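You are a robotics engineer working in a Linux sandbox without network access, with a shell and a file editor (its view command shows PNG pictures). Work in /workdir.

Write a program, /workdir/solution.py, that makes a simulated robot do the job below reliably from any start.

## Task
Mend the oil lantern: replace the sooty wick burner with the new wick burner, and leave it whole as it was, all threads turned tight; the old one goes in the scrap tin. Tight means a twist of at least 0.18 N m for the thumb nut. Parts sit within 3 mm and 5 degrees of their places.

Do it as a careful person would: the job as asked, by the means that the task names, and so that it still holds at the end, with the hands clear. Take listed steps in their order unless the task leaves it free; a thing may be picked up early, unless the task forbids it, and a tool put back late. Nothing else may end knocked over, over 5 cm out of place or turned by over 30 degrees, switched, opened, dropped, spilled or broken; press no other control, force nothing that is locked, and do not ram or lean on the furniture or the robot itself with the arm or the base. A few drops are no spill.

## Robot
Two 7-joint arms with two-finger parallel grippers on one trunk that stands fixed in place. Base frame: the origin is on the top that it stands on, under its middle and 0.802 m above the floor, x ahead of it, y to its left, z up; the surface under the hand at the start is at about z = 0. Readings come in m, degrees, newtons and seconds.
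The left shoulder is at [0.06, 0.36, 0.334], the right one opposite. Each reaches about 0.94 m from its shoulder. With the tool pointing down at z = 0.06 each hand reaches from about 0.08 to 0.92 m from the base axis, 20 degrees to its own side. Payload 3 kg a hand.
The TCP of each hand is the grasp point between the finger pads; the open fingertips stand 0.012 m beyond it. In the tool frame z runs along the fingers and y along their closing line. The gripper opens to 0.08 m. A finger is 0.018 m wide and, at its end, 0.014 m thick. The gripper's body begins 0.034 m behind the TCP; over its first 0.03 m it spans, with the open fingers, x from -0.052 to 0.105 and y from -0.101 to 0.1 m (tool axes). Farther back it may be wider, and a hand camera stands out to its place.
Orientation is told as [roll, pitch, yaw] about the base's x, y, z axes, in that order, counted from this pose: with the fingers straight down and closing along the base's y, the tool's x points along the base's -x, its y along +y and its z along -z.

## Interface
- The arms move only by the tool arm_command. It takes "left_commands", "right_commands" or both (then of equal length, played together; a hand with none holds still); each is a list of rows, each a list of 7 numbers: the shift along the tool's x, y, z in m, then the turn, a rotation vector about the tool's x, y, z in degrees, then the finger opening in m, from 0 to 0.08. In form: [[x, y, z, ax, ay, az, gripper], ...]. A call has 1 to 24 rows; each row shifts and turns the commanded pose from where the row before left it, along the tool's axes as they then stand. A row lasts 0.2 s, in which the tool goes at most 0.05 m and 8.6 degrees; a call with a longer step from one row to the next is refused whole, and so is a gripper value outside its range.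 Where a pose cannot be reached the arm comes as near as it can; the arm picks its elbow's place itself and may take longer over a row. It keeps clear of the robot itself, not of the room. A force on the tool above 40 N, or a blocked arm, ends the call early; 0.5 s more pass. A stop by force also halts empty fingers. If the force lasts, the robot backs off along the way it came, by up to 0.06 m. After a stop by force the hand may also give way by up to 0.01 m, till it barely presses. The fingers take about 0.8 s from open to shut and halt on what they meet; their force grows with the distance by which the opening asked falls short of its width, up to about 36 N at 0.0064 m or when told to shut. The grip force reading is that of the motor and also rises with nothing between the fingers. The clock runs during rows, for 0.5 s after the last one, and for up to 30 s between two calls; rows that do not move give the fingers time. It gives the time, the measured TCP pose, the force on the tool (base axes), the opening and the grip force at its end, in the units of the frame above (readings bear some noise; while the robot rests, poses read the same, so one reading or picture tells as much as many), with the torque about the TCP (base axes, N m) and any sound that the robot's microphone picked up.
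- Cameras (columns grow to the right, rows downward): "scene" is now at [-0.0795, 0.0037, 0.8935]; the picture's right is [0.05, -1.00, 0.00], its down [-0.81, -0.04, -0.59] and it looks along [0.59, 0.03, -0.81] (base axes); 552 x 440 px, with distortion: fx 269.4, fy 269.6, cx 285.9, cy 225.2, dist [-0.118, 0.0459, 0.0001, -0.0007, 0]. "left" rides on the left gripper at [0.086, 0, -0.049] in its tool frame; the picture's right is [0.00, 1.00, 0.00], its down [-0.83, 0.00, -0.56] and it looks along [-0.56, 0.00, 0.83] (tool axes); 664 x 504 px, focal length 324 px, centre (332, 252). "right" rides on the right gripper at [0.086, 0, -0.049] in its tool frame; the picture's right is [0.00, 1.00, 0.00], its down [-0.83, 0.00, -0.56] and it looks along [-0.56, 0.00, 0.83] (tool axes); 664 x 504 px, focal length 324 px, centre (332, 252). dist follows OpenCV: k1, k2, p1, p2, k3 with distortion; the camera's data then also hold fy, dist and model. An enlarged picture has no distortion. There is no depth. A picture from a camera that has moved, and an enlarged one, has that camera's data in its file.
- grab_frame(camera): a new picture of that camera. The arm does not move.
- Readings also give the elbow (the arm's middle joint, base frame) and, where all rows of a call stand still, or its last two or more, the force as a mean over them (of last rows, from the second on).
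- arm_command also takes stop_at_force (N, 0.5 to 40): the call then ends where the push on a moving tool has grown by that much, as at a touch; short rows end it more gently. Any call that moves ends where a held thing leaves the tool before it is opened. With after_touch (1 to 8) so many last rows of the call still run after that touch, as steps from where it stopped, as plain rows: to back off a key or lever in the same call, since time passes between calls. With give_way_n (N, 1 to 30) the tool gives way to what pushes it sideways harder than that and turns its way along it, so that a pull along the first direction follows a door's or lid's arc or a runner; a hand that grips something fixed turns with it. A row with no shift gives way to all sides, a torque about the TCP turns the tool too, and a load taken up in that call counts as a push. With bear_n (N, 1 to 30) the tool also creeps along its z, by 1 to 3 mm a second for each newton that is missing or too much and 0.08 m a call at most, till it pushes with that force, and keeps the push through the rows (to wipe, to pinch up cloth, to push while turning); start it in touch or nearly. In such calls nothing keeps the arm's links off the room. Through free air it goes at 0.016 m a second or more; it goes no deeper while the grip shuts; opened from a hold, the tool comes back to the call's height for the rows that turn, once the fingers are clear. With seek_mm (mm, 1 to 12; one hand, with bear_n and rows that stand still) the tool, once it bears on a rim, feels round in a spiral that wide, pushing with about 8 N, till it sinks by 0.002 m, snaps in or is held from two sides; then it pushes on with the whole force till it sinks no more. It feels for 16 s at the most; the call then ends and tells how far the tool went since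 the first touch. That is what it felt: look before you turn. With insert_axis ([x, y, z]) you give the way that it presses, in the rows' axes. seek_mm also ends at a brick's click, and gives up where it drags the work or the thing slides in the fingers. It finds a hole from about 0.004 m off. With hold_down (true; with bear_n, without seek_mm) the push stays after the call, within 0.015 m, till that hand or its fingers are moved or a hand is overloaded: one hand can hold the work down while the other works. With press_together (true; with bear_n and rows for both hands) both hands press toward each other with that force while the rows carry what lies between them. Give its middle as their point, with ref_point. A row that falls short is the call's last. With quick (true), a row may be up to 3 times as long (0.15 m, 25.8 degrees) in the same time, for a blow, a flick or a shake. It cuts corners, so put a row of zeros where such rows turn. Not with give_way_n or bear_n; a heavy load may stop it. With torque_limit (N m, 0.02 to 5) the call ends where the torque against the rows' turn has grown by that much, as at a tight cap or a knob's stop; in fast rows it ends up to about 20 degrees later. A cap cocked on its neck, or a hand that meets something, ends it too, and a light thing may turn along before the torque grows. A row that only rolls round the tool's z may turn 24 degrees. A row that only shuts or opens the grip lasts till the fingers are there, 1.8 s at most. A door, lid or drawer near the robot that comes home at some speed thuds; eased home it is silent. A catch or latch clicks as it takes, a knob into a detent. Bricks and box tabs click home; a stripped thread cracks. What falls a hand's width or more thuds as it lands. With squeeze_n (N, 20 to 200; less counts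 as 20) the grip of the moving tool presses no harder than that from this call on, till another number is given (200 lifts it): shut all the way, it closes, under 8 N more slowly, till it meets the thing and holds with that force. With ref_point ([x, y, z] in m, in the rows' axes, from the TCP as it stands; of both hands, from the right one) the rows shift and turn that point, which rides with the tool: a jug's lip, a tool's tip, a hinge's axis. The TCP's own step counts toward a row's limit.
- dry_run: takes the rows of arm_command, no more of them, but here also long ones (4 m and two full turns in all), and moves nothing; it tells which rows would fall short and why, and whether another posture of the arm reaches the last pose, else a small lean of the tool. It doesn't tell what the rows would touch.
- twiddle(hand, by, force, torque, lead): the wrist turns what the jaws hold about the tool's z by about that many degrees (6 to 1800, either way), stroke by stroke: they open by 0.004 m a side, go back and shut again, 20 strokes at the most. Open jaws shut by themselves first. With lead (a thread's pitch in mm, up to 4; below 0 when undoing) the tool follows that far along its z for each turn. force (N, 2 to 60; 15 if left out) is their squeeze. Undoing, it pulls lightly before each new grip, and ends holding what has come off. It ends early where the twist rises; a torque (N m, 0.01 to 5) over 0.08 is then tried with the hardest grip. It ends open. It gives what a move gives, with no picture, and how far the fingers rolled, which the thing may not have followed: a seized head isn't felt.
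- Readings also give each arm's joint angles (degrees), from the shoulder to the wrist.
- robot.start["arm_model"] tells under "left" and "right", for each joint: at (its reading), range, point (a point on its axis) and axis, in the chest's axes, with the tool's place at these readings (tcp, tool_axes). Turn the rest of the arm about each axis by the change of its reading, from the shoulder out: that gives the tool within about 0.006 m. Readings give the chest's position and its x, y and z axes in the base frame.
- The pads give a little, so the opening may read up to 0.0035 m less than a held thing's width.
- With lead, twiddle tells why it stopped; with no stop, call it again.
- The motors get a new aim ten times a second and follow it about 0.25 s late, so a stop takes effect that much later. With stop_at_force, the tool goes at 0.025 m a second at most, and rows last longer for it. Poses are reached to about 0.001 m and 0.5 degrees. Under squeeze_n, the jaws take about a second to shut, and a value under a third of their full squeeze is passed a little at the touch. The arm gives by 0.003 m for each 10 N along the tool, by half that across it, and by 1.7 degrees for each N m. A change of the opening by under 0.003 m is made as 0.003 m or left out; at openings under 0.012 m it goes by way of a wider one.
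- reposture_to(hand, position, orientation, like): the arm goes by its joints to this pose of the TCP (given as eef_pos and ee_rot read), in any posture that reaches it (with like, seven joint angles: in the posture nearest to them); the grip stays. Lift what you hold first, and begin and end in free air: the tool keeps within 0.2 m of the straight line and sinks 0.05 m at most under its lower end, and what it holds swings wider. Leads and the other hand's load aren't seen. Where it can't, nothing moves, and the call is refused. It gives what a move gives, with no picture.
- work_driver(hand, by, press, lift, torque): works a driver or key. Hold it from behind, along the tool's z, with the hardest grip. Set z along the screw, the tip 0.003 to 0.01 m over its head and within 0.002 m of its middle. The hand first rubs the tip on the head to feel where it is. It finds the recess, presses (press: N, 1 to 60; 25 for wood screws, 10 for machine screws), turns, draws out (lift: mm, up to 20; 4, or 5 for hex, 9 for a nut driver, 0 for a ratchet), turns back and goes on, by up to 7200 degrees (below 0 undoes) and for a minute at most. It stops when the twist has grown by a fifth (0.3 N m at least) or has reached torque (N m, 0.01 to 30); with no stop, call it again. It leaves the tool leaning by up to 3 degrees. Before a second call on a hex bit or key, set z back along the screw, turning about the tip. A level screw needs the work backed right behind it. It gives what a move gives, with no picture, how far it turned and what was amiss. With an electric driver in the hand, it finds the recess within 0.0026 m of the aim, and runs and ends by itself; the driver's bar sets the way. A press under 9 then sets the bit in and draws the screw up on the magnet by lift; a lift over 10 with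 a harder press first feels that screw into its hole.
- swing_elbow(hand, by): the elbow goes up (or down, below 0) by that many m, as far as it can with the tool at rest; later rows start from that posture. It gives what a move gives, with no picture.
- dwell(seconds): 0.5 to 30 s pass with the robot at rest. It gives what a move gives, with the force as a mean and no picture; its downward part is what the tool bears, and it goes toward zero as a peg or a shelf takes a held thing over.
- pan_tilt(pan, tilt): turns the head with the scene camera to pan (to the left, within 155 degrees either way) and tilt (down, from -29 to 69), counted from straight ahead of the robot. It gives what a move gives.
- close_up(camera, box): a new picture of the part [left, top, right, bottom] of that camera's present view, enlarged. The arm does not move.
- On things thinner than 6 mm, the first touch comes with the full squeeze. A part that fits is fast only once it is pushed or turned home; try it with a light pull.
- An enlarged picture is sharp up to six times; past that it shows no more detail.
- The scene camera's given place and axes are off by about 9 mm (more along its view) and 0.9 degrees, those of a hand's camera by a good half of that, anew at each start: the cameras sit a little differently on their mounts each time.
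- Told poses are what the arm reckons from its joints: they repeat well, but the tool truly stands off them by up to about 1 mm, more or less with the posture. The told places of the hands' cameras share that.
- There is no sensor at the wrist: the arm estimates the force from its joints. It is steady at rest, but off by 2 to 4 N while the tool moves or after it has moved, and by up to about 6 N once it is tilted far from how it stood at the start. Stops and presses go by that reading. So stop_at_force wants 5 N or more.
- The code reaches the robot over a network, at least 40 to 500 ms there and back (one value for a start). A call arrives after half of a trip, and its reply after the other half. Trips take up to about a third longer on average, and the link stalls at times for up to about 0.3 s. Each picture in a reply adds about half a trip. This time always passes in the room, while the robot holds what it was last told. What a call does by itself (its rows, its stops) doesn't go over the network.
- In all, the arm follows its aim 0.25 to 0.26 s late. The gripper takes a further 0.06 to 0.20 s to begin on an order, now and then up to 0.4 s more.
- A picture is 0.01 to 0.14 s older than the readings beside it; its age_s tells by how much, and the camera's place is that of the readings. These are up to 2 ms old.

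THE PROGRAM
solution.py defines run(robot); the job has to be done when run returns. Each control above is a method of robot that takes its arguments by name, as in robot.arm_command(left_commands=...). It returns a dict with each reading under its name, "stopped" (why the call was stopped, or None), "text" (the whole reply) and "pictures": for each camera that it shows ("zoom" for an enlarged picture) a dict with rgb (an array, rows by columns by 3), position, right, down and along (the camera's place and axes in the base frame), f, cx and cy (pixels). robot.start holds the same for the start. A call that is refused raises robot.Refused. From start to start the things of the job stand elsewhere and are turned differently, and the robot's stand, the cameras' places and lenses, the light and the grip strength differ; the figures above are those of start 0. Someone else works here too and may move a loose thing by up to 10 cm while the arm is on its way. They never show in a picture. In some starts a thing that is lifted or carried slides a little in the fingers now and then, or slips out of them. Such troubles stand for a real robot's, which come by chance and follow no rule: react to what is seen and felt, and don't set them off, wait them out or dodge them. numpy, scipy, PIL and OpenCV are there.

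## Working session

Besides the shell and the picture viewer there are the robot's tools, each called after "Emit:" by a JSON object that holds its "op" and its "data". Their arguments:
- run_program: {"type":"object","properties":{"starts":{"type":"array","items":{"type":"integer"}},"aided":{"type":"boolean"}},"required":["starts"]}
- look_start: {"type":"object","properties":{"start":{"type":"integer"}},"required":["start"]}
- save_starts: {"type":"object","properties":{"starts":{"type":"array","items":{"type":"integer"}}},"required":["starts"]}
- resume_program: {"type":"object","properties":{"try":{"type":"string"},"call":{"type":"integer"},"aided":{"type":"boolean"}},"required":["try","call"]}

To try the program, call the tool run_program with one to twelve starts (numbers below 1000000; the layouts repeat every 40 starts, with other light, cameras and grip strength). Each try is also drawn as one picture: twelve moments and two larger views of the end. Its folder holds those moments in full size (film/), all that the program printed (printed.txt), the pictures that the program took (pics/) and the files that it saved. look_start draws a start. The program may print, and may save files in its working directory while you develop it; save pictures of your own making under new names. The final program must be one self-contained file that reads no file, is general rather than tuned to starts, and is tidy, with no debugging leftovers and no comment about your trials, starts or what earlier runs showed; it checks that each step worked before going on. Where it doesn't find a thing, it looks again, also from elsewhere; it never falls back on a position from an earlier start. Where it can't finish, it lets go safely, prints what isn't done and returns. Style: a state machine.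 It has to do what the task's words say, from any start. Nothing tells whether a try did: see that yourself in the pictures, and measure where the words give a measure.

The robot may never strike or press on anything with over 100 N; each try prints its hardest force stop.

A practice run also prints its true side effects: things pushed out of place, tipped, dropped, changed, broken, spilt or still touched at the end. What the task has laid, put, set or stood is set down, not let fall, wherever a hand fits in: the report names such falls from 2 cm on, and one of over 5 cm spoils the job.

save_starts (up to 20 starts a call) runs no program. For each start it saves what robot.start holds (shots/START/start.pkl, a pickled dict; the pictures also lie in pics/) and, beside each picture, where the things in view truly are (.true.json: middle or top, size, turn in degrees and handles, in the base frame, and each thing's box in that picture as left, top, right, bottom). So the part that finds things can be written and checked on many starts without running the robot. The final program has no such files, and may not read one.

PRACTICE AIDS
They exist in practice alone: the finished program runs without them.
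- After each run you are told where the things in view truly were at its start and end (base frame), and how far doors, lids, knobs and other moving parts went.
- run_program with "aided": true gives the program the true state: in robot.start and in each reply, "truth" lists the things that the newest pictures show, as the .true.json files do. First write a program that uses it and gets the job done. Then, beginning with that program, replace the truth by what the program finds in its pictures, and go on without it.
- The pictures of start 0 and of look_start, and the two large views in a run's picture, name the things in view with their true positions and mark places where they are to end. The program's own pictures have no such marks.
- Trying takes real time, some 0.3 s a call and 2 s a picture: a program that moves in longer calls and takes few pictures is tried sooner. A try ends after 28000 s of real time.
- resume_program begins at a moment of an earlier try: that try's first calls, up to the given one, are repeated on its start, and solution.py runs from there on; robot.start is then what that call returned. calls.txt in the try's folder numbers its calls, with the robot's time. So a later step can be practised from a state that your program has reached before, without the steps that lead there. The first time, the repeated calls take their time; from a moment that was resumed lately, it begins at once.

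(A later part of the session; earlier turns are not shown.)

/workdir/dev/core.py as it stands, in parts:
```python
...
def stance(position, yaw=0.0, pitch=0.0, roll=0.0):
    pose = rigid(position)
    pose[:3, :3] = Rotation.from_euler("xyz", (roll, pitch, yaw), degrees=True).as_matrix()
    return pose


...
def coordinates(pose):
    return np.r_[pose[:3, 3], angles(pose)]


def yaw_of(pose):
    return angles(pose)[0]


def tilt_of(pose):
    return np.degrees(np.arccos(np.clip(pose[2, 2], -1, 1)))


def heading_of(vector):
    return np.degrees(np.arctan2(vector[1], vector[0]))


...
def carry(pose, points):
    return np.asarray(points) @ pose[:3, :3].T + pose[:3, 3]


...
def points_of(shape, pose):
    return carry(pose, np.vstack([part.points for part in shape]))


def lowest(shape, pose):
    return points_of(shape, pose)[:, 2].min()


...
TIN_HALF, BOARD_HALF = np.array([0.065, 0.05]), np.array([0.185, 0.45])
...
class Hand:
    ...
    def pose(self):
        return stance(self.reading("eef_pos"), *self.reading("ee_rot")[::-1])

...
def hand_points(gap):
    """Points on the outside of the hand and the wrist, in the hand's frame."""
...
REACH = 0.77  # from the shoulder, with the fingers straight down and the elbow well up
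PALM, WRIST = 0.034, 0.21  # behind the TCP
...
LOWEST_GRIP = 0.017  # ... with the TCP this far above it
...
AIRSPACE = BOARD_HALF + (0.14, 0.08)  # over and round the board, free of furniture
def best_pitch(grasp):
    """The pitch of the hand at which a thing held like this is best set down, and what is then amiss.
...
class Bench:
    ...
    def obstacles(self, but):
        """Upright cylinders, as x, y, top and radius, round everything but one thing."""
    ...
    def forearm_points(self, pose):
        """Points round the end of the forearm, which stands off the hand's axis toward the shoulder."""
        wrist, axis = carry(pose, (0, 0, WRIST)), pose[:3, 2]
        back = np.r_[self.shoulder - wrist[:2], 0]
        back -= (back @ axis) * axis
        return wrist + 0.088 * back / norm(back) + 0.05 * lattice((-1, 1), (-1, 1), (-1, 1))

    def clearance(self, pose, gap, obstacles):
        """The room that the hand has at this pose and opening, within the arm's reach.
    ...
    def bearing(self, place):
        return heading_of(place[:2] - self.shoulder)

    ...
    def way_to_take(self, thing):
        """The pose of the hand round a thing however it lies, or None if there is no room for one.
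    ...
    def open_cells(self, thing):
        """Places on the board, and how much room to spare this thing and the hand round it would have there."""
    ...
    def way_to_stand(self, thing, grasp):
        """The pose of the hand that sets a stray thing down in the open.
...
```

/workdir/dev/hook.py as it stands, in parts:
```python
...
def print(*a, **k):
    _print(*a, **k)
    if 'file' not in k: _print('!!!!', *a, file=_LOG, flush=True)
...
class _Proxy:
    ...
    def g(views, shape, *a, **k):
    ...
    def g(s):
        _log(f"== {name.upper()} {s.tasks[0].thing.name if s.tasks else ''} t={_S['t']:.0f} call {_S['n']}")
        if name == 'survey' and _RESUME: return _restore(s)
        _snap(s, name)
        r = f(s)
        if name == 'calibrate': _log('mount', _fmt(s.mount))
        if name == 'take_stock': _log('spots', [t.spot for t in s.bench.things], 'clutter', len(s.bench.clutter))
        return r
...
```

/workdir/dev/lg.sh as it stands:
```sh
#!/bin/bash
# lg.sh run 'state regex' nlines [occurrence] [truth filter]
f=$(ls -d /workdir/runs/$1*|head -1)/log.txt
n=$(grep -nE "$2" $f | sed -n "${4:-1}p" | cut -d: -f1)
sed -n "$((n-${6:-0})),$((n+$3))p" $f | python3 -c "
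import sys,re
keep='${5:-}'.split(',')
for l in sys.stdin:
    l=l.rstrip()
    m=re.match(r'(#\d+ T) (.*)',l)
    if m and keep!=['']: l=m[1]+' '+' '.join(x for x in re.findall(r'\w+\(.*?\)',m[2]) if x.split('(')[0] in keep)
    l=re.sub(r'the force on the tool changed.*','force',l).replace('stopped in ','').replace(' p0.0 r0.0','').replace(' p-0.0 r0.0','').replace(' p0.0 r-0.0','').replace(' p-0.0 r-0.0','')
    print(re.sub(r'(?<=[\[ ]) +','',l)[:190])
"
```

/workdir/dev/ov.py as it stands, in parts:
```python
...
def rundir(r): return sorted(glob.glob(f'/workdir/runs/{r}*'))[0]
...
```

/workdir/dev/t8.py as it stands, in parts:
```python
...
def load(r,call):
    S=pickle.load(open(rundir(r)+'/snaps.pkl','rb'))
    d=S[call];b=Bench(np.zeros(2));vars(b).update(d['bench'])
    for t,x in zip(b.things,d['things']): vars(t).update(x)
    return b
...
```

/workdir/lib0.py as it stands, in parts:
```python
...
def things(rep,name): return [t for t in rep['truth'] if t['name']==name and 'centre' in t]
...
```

```bash
cd /workdir/dev; ls ../runs/037_start7 ../runs/037_start7/film; grep -E "survey|take_stock" ../runs/037_start7/log.txt | head; ./lg.sh 037_start7 '== STAND_UP' 14 5 n,L; cat t8.py t9.py
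```

```text
../runs/037_start7:
calls.txt
film
film.png
log.txt
pics
printed.txt
recs.pkl
snaps.pkl
solution.py

../runs/037_start7/film:
00_0s.png
01_66s.png
02_114s.png
03_186s.png
04_309s.png
05_478s.png
06_757s.png
07_941s.png
08_1162s.png
09_1435s.png
10_1766s.png
11_2169s.png
    [0] survey.locate [5, 7, 9] (645.7,-121.3,10.0) y-0.3 p0.0 r0.0 q0.54 0.6s
    [1] survey.search [7] (633.4,-85.0,10.0) y47.9 p0.0 r0.0 q0.79 7.7s
    [4] take_stock.fit [5, 7, 9] (640.1,-119.7,10.0) y-0.0 p0.0 r0.0 q0.63 0.0s
    [5] take_stock.search [5, 7, 9, 11, 13, 15, 17, 19, 21, 23] (654.9,213.6,10.0) y90.2 p0.0 r0.0 q0.58 8.7s
    [6] take_stock.search [5, 7, 9, 11, 13, 15, 17, 19, 21, 23] (733.0,-407.4,10.0) y0.0 p0.0 r0.0 q0.59 2.0s
== STAND_UP first thumb nut t=600 call 235
#236 606s r 19r (754.9,-499.7,216.5) y-101.4 p57.0 r0.0 e[0.6 0.1 0.1] [-0. -0.1 -0.4] F[0.6 2.8 -0.2] Tz0.01 w24.6/0 J-24,45,-1,76,56,84,57
#237 610s r 12r (754.9,-499.7,70.0) y-101.4 p57.0 r-0.0 e[0.7 -0.2 0.4] [0.3 -0. 0.4] F[1.9 0.7 0.1] Tz0.39 w24.6/0 J-24,60,0,71,57,77,49
#238 612s r 11r (754.9,-499.7,39.0) y-101.4 p57.0 r0.0 e[0.3 0.1 0.6] [0.3 -0. 0.4] F[2.5 1. 0. ] Tz0.27 w24.6/0 J-24,64,0,69,57,76,48 stop8
#239 615s r 15r (755.2,-499.0,17.2) y-101.2 p57.0 r0.2 e[0.2 -0.2 11.9] [0. -0.1 0.1] F[2. 1.7 1.2] Tz0.27 w24.6/0 J-24,65,1,68,57,76,48 stop5 row 8 : force
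#240 616s r 9r (755.2,-499.3,16.9) y-101.2 p57.0 r0.2 e[0.4 0.1 11.8] [-0.3 -0.4 -0. ] F[1.8 1.7 0.4] Tz0.26 w24.6/0 J-24,65,0,68,57,75,48 stop5 row 3 : force
#241 618s r 3r (755.2,-499.3,28.7) y-101.2 p57.0 r0.2 e[0.5 0.1 0.3] [-0.1 -0.1 -0.1] F[2. 1.4 -0.2] Tz0.21 w35.6/36 J-24,65,1,68,57,76,48
#242 620s r 8r (755.2,-499.3,61.7) y-101.2 p57.0 r0.2 e[0.3 0.1 0.1] [-0.1 -0.1 -0.1] F[2.1 0.4 -2.2] Tz0.16 w35.6/36 J-24,61,1,71,57,77,49
== HUNT first thumb nut t=620 call 242
#243 622s r 9r (755.3,-499.2,227.2) y-101.3 p57.0 r0.2 e[-0.1 0.3 -5.4] [-0. -0.1 -0.1] F[2.6 -1.5 -0.3] Tz0.17 w35.6/36 J-25,44,0,77,55,83,57 the right wrist leant on something, up to 10 N 
#244 627s r 21r (755.3,-499.2,61.7) y-101.3 p56.9 r0.2 e[-0. -0.1 -0.1] [-0. -0. -0.1] F[2.5 0.5 2. ] Tz0.36 w35.6/36 J-25,61,2,71,56,76,49 the right wrist leant on something, up to 6 N
!!!! HUNT: the hand was stopped on its way
== NEXT_TASK first thumb nut t=627 call 244
#245 631s r 21r (755.3,-499.3,227.2) y-101.3 p56.9 r0.1 e[-0.3 0.3 -24.4] [0. 0. 0.] F[2.4 1.3 -0.7] Tz0.13 w35.6/36 J-25,46,1,77,55,82,56 the right wrist leant on something, up to 12 N | ro
#246 636s r 19r (755.3,-499.3,61.6) y-101.3 p56.9 r0.1 e[-0.4 -0.2 -0.1] [0. 0. 0.] F[3.1 1.4 1.6] Tz0.42 w35.6/36 J-25,61,2,71,55,76,49
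from ov import *
import time
def load(r,call):
    S=pickle.load(open(rundir(r)+'/snaps.pkl','rb'))
    d=S[call];b=Bench(np.zeros(2));vars(b).update(d['bench'])
    for t,x in zip(b.things,d['things']): vars(t).update(x)
    return b
if __name__=='__main__':
    b=load('031_start21',283);t=time.time();h=b.way_to_take(b.new);print(coordinates(h),b.clearance(h,b.new),time.time()-t, np.sum(norm(b.clutter-(.657,-.346),axis=1)<.03))
    for d in sorted(glob.glob('/workdir/runs/031*')):
        r=d.split('/')[-1];b=load(r,24)
        for t in b.things: t.spot=None
        out=[]
        for t in (b.chimney,b.hood,*b.nuts):
            t.spot=b.free_spot(t);out.append(b.open_cells(t)[1].max())
        # all parked
        for t in (b.chimney,b.hood,*b.nuts): t.pose=stance(t.spot);t.fitted=False
        tp=[]
        for t in (b.nuts[0],b.new,b.chimney):
            spot,yaw=b.turning_place(t);place=spot+(0,0,t.kind.grip)
            tp.append((np.round(spot[:2],2),round(yaw),[round(1000*b.clearance(stance(place,yaw,p),t)) for p in PITCHES[[0,-1]]]))
        print(r,np.round(out,3),tp)
from t8 import *
for d in sorted(glob.glob('/workdir/runs/031*')):
    r=d.split('/')[-1];b=load(r,24)
    for t in b.things: t.spot=None
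    for t in (b.chimney,b.hood,*b.nuts): t.spot=b.free_spot(t)
    for t in (b.chimney,b.hood,*b.nuts): t.pose=stance(t.spot);t.fitted=False
    tp=[];t0=time.time()
    for t,tilt,p in ((b.nuts[0],180,-33),(b.nuts[0],90,-33),(b.new,90,-15),(b.chimney,90,-33)):
        pose=resting(t.kind,(0,0,0),tilt,180 if p==-33 else 0);place=carry(pose,(0,0,t.kind.grip));place[2]=max(place[2],.017)
        g=inv(stance(place,0,p))@pose
        h=b.way_to_stand(t,g);c=coordinates(h)
        tp.append(f"({c[0]:.2f},{c[1]:.2f}) t{c[3]-b.bearing(c):.0f} p{c[4]:.0f} c{1000*b.clearance(h,t):.0f}")
    print(r[4:],' | '.join(tp),f'{time.time()-t0:.0f}s')
```

View /workdir/runs/037_start7/film.png

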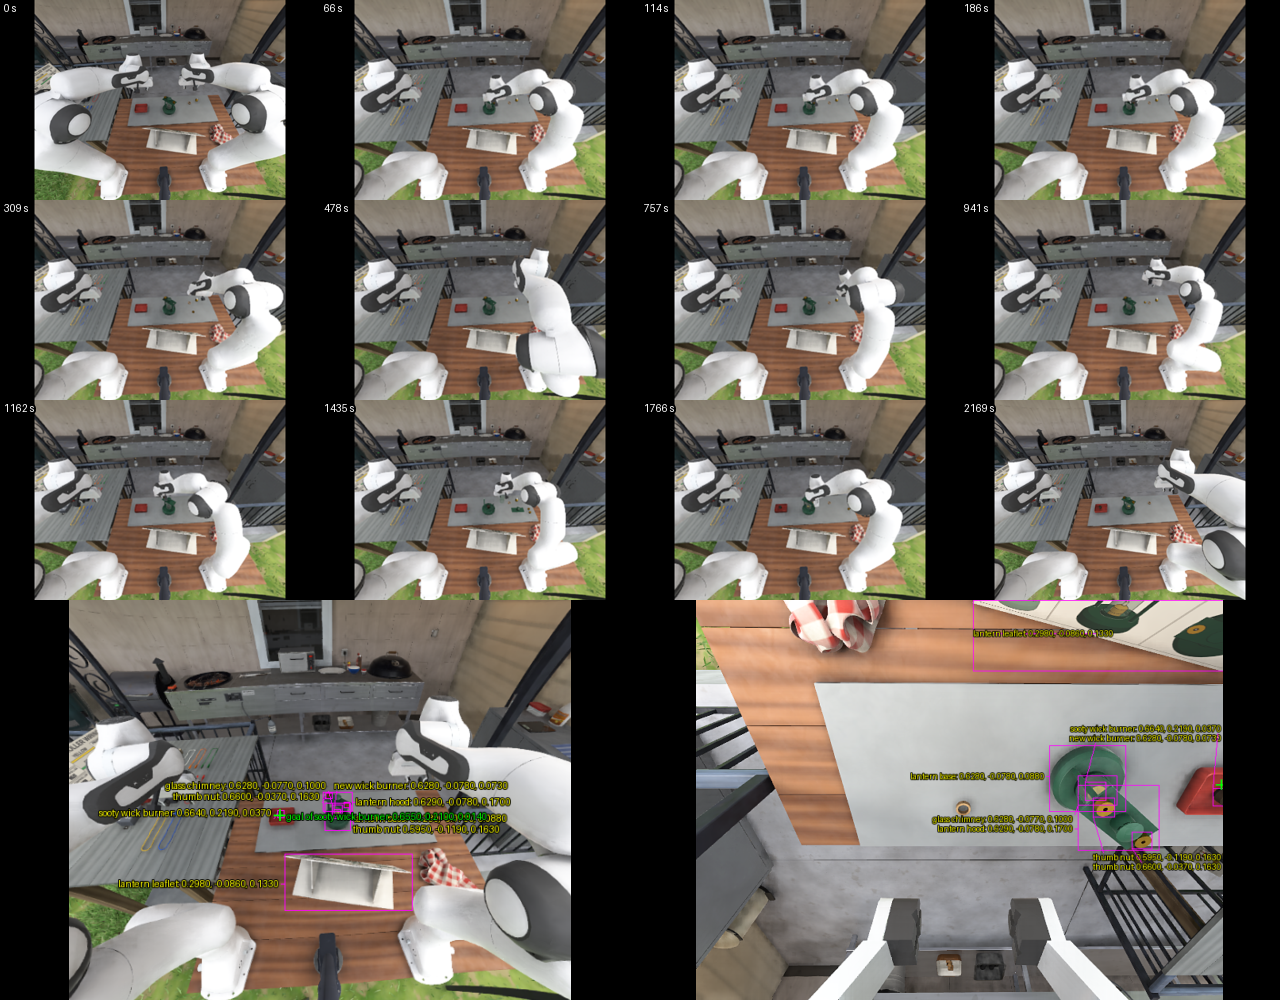

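```bash
cd /workdir/dev; cat > t13.py <<'EOF'
from t8 import *
r=sys.argv[1]
S=pickle.load(open(rundir(r)+'/snaps.pkl','rb'))
for call,d in S.items():
    if d['state']!='stand_up': continue
    b=load(r,call); b.blocked=[]
    thing=b.things[d['held']]; g=d['job']['grasp']
    t0=time.time(); h=b.way_to_stand(thing,g); c=coordinates(h)
    pitch=best_pitch(g)[0]; top=(stance((0,0,0),pitch=pitch)@g)[:3,2]
    print(call,thing.name,np.round(c,3),'turn',round(c[3]-b.bearing(c)),'room',round(b.clearance(h,thing.kind.gap,b.obstacles(thing)),4),'top',np.round(top,2),'grasp tilt',round(tilt_of(g)),round(heading_of(g[:3,2])),f'{time.time()-t0:.0f}s')
EOF
python3 t13.py 037_start7; python3 t13.py 037_start3;  N=60 python3 rc.py 037_start3 | cut -c1-150
```

```text
137 first thumb nut [  0.715  -0.52    0.029 106.305   0.      0.   ] turn 120 room 0.028 top [0.98 0.18 0.  ] grasp tilt 90 10 3s
154 first thumb nut [  0.765  -0.18    0.029 -75.648  54.      0.   ] turn -90 room 0.0327 top [-1.    0.    0.01] grasp tilt 143 180 1s
174 first thumb nut [  0.755  -0.5     0.029 138.641  -3.      0.   ] turn 150 room 0.053 top [1.   0.   0.02] grasp tilt 92 0 1s
213 first thumb nut [  0.755  -0.28    0.029 -83.402  36.      0.   ] turn -90 room 0.0389 top [-1.    0.01 -0.02] grasp tilt 127 180 1s
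235 first thumb nut [   0.755   -0.5      0.029 -101.359   57.       0.   ] turn -90 room -0.0003 top [-1.    0.05 -0.  ] grasp tilt 147 175 1s
262 first thumb nut [  0.755  -0.5     0.029 138.641   0.      0.   ] turn 150 room 0.0526 top [ 1.   -0.    0.01] grasp tilt 89 0 1s
282 first thumb nut [ 0.595 -0.52   0.029 13.392 57.    -0.   ] turn 30 room 0.0262 top [0. 0. 1.] grasp tilt 57 180 1s
313 first thumb nut [  0.765  -0.18    0.029 -75.648  57.      0.   ] turn -90 room 0.0262 top [-1.   -0.    0.02] grasp tilt 146 -180 1s
349 first thumb nut [  0.755  -0.5     0.029 138.641   0.      0.   ] turn 150 room 0.0526 top [1. 0. 0.] grasp tilt 90 0 1s
370 first thumb nut [ 0.595 -0.52   0.029 13.392 57.    -0.   ] turn 30 room 0.0262 top [-0. -0.  1.] grasp tilt 57 -180 1s
497 second thumb nut [  0.755  -0.25    0.029 -80.975 -24.      0.   ] turn -90 room 0.038 top [0.99 0.16 0.02] grasp tilt 112 10 3s
503 second thumb nut [  0.755  -0.25    0.029 -80.975 -24.      0.   ] turn -90 room 0.038 top [0.99 0.16 0.02] grasp tilt 112 10 3s
336 chimney [ 0.539  0.07   0.103 41.919  0.     0.   ] turn 0 room 0.078 top [ 0.98 -0.17 -0.01] grasp tilt 91 -10 2s
359 chimney [ 0.539  0.07   0.103 41.919  0.     0.   ] turn 0 room 0.078 top [ 1.    0.   -0.01] grasp tilt 91 0 2s
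381 chimney [ 0.539  0.07   0.103 41.919  0.     0.   ] turn 0 room 0.078 top [ 1.   -0.    0.01] grasp tilt 89 0 2s
402 chimney [ 0.539  0.07   0.103 41.919  0.     0.   ] turn 0 room 0.078 top [ 1.  0. -0.] grasp tilt 90 0 2s
423 chimney [ 0.539  0.07   0.103 41.919  0.     0.   ] turn 0 room 0.078 top [1.   0.   0.01] grasp tilt 90 0 2s
444 chimney [  0.539   0.07    0.103 -18.081  57.     -0.   ] turn -60 room 0.0288 top [-0.28  0.    0.96] grasp tilt 74 180 1s
451 chimney [  0.539   0.07    0.103 -18.081  57.     -0.   ] turn -60 room 0.0288 top [-0.28  0.    0.96] grasp tilt 74 180 1s
--- 037_start3
TESTDROP chimney 0.8198185075844674
FIT: the chimney slipped out of the fingers #308 at [674, -103, 282]
    [95] q0.15 19.0s tilt91 head146 mid[571. -24. 37.] T ch(505,11,0 y69 t90)
    [96] q0.55 44.6s tilt91 head-22 mid[505. 12. 37.] T ch(505,11,0 y69 t90)
    [97] q0.51 14.5s tilt91 head159 mid[505. 11. 37.] T ch(505,11,0 y69 t90)
   RETRIEVE@328
   STAND_UP@336
    [98] q0.55 18.4s tilt91 head32 mid[509. 41. 36.] T ch(508,42,-1 y-58 t90)
   RETRIEVE@351
   STAND_UP@359
    [99] q0.49 13.9s tilt91 head-141 mid[498. 54. 37.] T ch(498,54,4 y-50 t90)
   RETRIEVE@372
   STAND_UP@381
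    [100] q0.51 15.0s tilt90 head42 mid[509. 42. 36.] T ch(508,43,4 y-48 t90)
   RETRIEVE@394
   STAND_UP@402
    [101] q0.57 15.9s tilt89 head42 mid[508. 41. 36.] T ch(507,41,4 y-48 t90)
   RETRIEVE@415
   STAND_UP@423
    [102] q0.57 14.8s tilt91 head-138 mid[509. 42. 36.] T ch(508,42,4 y-48 t90)
   RETRIEVE@436
   STAND_UP@444
STAND_UP: the hand was stopped on its way #451 at [550, 78, 282]
   STAND_UP@451
    [103] q0.45 12.0s tilt0 head177 mid[ 573. -498. 60.] T ch(573,-498,10 y-2 t180)
TESTDROP first thumb nut 0.42191133990900964
FIT: the first thumb nut slipped out of the fingers #525 at [656, -155, 246]
    [120] q0.84 5.9s tilt1 head-84 mid[ 655. -155. 169.] T n(656,-155,161 y176) n(713,-398,10 y64)
PICK_UP: the second thumb nut does not stand where it should #663 at [713, -398, 60]
    [156] q0.83 5.7s tilt4 head-121 mid[ 710. -496. 17.] T n(662,-160,155 y139) n(710,-496,10 y60)
```

```bash
cd /workdir/dev; cat > t14.py <<'EOF'
from t8 import *
def parts(self,pose,gap,obstacles):
    points = np.vstack([carry(pose, hand_points(gap)), self.forearm_points(pose)])
    aside = norm(points[:, None, :2] - obstacles[:, :2], axis=2) - obstacles[:, 3]
    above = points[:, None, 2] - obstacles[:, 2]
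    local = carry(inv(self.board), points)
    inside = (AIRSPACE - abs(np.c_[local[:, 0].clip(0), local[:, 1]])).min()
    m=np.maximum(aside, 10 * above); i=np.unravel_index(m.argmin(),m.shape)
    return dict(obs=(round(m.min(),4),np.round(obstacles[i[1]],3)),air=round(inside,3),board=round(np.maximum((abs(local[:, :2]) - BOARD_HALF).max(1), 10 * local[:, 2]).min(),3),
      slope=round((local[:, 0] + BOARD_HALF[0] + 0.03 + 0.4 * local[:, 2]).min(),3),reach=round(REACH + 0.01 - norm(carry(pose, (0, 0, WRIST))[:2] - self.shoulder),3))
r=sys.argv[1]
S=pickle.load(open(rundir(r)+'/snaps.pkl','rb'))
for call,d in S.items():
    if d['state']!='retrieve': continue
    b=load(r,call); thing=b.things[d['tasks'][0][0]]; pose=thing.pose; kind=thing.kind
    if abs(tilt_of(pose)-90)>15: continue
    h=b.way_to_take(thing)
    place = carry(pose, (0, 0, kind.grip)); place[2] = max(place[2], lowest(kind.shape, pose) + LOWEST_GRIP)
    yaw=heading_of(-pose[:3,2]); hand=stance(place,yaw,-33)
    print(call,thing.name,np.round(coordinates(h),3),'want',round(yaw_of(hand)),'bearing',round(b.bearing(place)),'palm',round(points_of(kind.shape,inv(hand)@pose)[:,2].max(),4),parts(b,hand,kind.gap,b.obstacles(thing)), len(b.blocked))
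EOF
python3 t14.py 037_start7; python3 t14.py 037_start3
```

```text
131 first thumb nut [ 0.6   -0.102  0.173 45.115  0.     0.   ] want -125 bearing 26 palm 0.0057 {'obs': (np.float64(-0.0071), array([ 0.658, -0.046,  0.17 ,  0.013])), 'air': np.float64(0.224), 'board': np.float64(1.477), 'slope': np.float64(0.168), 'reach': np.float64(0.08)} 0
167 first thumb nut [  0.757  -0.162   0.026 102.258   0.      0.   ] want -78 bearing 16 palm 0.0059 {'obs': (np.float64(-0.0066), array([ 0.622, -0.083,  0.05 ,  0.068])), 'air': np.float64(0.105), 'board': np.float64(0.015), 'slope': np.float64(0.232), 'reach': np.float64(0.039)} 0
188 first thumb nut [  0.755  -0.498   0.027 -40.504 -33.      0.   ] want -41 bearing -11 palm 0.0058 {'obs': (np.float64(0.0141), array([ 0.733, -0.407,  0.056,  0.016])), 'air': np.float64(0.067), 'board': np.float64(0.02), 'slope': np.float64(0.156), 'reach': np.float64(0.169)} 0
255 first thumb nut [ 0.758 -0.481  0.027 79.58   0.     0.   ] want -100 bearing -10 palm 0.0057 {'obs': (np.float64(0.0017), array([ 0.733, -0.407,  0.056,  0.016])), 'air': np.float64(0.092), 'board': np.float64(0.019), 'slope': np.float64(0.25), 'reach': np.float64(0.061)} 0
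274 first thumb nut [  0.677  -0.507   0.027 -72.483 -33.      0.   ] want -72 bearing -13 palm 0.0057 {'obs': (np.float64(0.0175), array([ 0.733, -0.407,  0.056,  0.016])), 'air': np.float64(0.103), 'board': np.float64(0.021), 'slope': np.float64(0.132), 'reach': np.float64(0.197)} 0
327 first thumb nut [  0.706  -0.263   0.027 -51.444 -15.     -0.   ] want -51 bearing 9 palm 0.0057 {'obs': (np.float64(0.0011), array([ 0.596, -0.131,  0.155,  0.017])), 'air': np.float64(0.173), 'board': np.float64(0.022), 'slope': np.float64(0.132), 'reach': np.float64(0.176)} 0
342 first thumb nut [  0.706  -0.263   0.027 -52.582 -15.     -0.   ] want -53 bearing 9 palm 0.0057 {'obs': (np.float64(0.0023), array([ 0.596, -0.131,  0.155,  0.017])), 'air': np.float64(0.171), 'board': np.float64(0.023), 'slope': np.float64(0.134), 'reach': np.float64(0.173)} 0
363 first thumb nut [  0.685  -0.499   0.027 -12.229 -33.     -0.   ] want -12 bearing -13 palm 0.0057 {'obs': (np.float64(0.0302), array([ 0.733, -0.407,  0.056,  0.016])), 'air': np.float64(0.047), 'board': np.float64(0.023), 'slope': np.float64(0.064), 'reach': np.float64(0.254)} 0
328 chimney [  0.467   0.026   0.037 168.788   0.      0.   ] want -21 bearing 43 palm 0.028 {'obs': (np.float64(0.11), array([0.601, 0.143, 0.04 , 0.007])), 'air': np.float64(0.261), 'board': np.float64(0.119), 'slope': np.float64(-0.098), 'reach': np.float64(0.258)} 0
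351 chimney [ 0.544  0.063  0.036 32.34   0.     0.   ] want 212 bearing 41 palm 0.0281 {'obs': (np.float64(-0.0007), array([0.638, 0.145, 0.04 , 0.007])), 'air': np.float64(0.212), 'board': np.float64(0.108), 'slope': np.float64(0.09), 'reach': np.float64(0.024)} 0
372 chimney [ 0.53   0.08   0.037 39.322  0.     0.   ] want 219 bearing 43 palm 0.0279 {'obs': (np.float64(-0.0017), array([0.613, 0.144, 0.04 , 0.007])), 'air': np.float64(0.182), 'board': np.float64(0.123), 'slope': np.float64(0.069), 'reach': np.float64(0.022)} 0
394 chimney [ 0.54   0.07   0.036 42.381  0.     0.   ] want 222 bearing 42 palm 0.028 {'obs': (np.float64(-0.0049), array([0.6  , 0.156, 0.04 , 0.007])), 'air': np.float64(0.186), 'board': np.float64(0.109), 'slope': np.float64(0.074), 'reach': np.float64(0.022)} 0
415 chimney [ 0.539  0.068  0.037 41.671  0.     0.   ] want 222 bearing 42 palm 0.0279 {'obs': (np.float64(-0.0036), array([0.626, 0.144, 0.04 , 0.007])), 'air': np.float64(0.189), 'board': np.float64(0.117), 'slope': np.float64(0.074), 'reach': np.float64(0.023)} 0
436 chimney [  0.54    0.069   0.037 221.629 -15.      0.   ] want 222 bearing 42 palm 0.0278 {'obs': (np.float64(-0.0035), array([0.6  , 0.156, 0.04 , 0.007])), 'air': np.float64(0.188), 'board': np.float64(0.119), 'slope': np.float64(0.076), 'reach': np.float64(0.022)} 0
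```

```bash
cd /workdir/dev; cat > t15.py <<'EOF'
from t14 import *
b=load('037_start7',235); thing=b.nuts[0]
print([ (t.name, None if t.spot is None else np.round(t.spot,2), t.fitted) for t in b.things], len(b.blocked))
cells,room=b.open_cells(thing); idx=np.argsort(-room)[:1200:13]
print(np.round(np.c_[cells[idx,:2],room[idx]],3)[::6])
for yaw in (-45,-15,15,45):
  for p in (57,-33):
    print(yaw,p,parts(b,stance((.595,-.52,.029),yaw,p),.036,b.obstacles(thing)))
EOF
python3 t15.py 037_start5 | tail -26
```

```text
[('first thumb nut', array([0.55, 0.09, 0.01]), False), ('second thumb nut', array([ 0.77, -0.22,  0.01]), True), ('hood', array([ 0.59, -0.41,  0.01]), True), ('chimney', array([ 0.55, -0.26,  0.01]), True), ('sooty burner', None, True), ('new burner', None, False)] 0
[[ 0.755 -0.5    0.026]
 [ 0.705 -0.27  -0.003]
 [ 0.695 -0.46  -0.013]
 [ 0.675 -0.3   -0.021]
 [ 0.765 -0.18  -0.026]
 [ 0.665  0.11  -0.031]
 [ 0.695  0.05  -0.035]
 [ 0.635 -0.32  -0.04 ]
 [ 0.555 -0.48  -0.044]
 [ 0.715 -0.4   -0.049]
 [ 0.725 -0.42  -0.054]
 [ 0.565  0.03  -0.06 ]
 [ 0.595 -0.35  -0.065]
 [ 0.765  0.06  -0.071]
 [ 0.615 -0.24  -0.075]
 [ 0.625 -0.19  -0.081]]
-45 57 {'obs': (np.float64(0.0579), array([ 0.733, -0.407,  0.056,  0.016])), 'air': np.float64(-0.079), 'board': np.float64(0.026), 'slope': np.float64(0.13), 'reach': np.float64(0.062)}
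-45 -33 {'obs': (np.float64(0.0658), array([ 0.733, -0.407,  0.056,  0.016])), 'air': np.float64(0.05), 'board': np.float64(0.04), 'slope': np.float64(0.003), 'reach': np.float64(0.319)}
-15 57 {'obs': (np.float64(0.029), array([ 0.733, -0.407,  0.056,  0.016])), 'air': np.float64(0.007), 'board': np.float64(0.026), 'slope': np.float64(0.154), 'reach': np.float64(0.046)}
-15 -33 {'obs': (np.float64(0.1132), array([ 0.733, -0.407,  0.056,  0.016])), 'air': np.float64(0.027), 'board': np.float64(0.04), 'slope': np.float64(-0.022), 'reach': np.float64(0.336)}
15 57 {'obs': (np.float64(0.0408), array([ 0.733, -0.407,  0.056,  0.016])), 'air': np.float64(0.032), 'board': np.float64(0.026), 'slope': np.float64(0.154), 'reach': np.float64(0.066)}
15 -33 {'obs': (np.float64(0.1369), array([ 0.733, -0.407,  0.056,  0.016])), 'air': np.float64(0.011), 'board': np.float64(0.04), 'slope': np.float64(-0.013), 'reach': np.float64(0.315)}
45 57 {'obs': (np.float64(0.0383), array([ 0.733, -0.407,  0.056,  0.016])), 'air': np.float64(0.064), 'board': np.float64(0.026), 'slope': np.float64(0.13), 'reach': np.float64(0.12)}
45 -33 {'obs': (np.float64(0.1471), array([ 0.733, -0.407,  0.056,  0.016])), 'air': np.float64(-0.029), 'board': np.float64(0.04), 'slope': np.float64(0.019), 'reach': np.float64(0.266)}
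```

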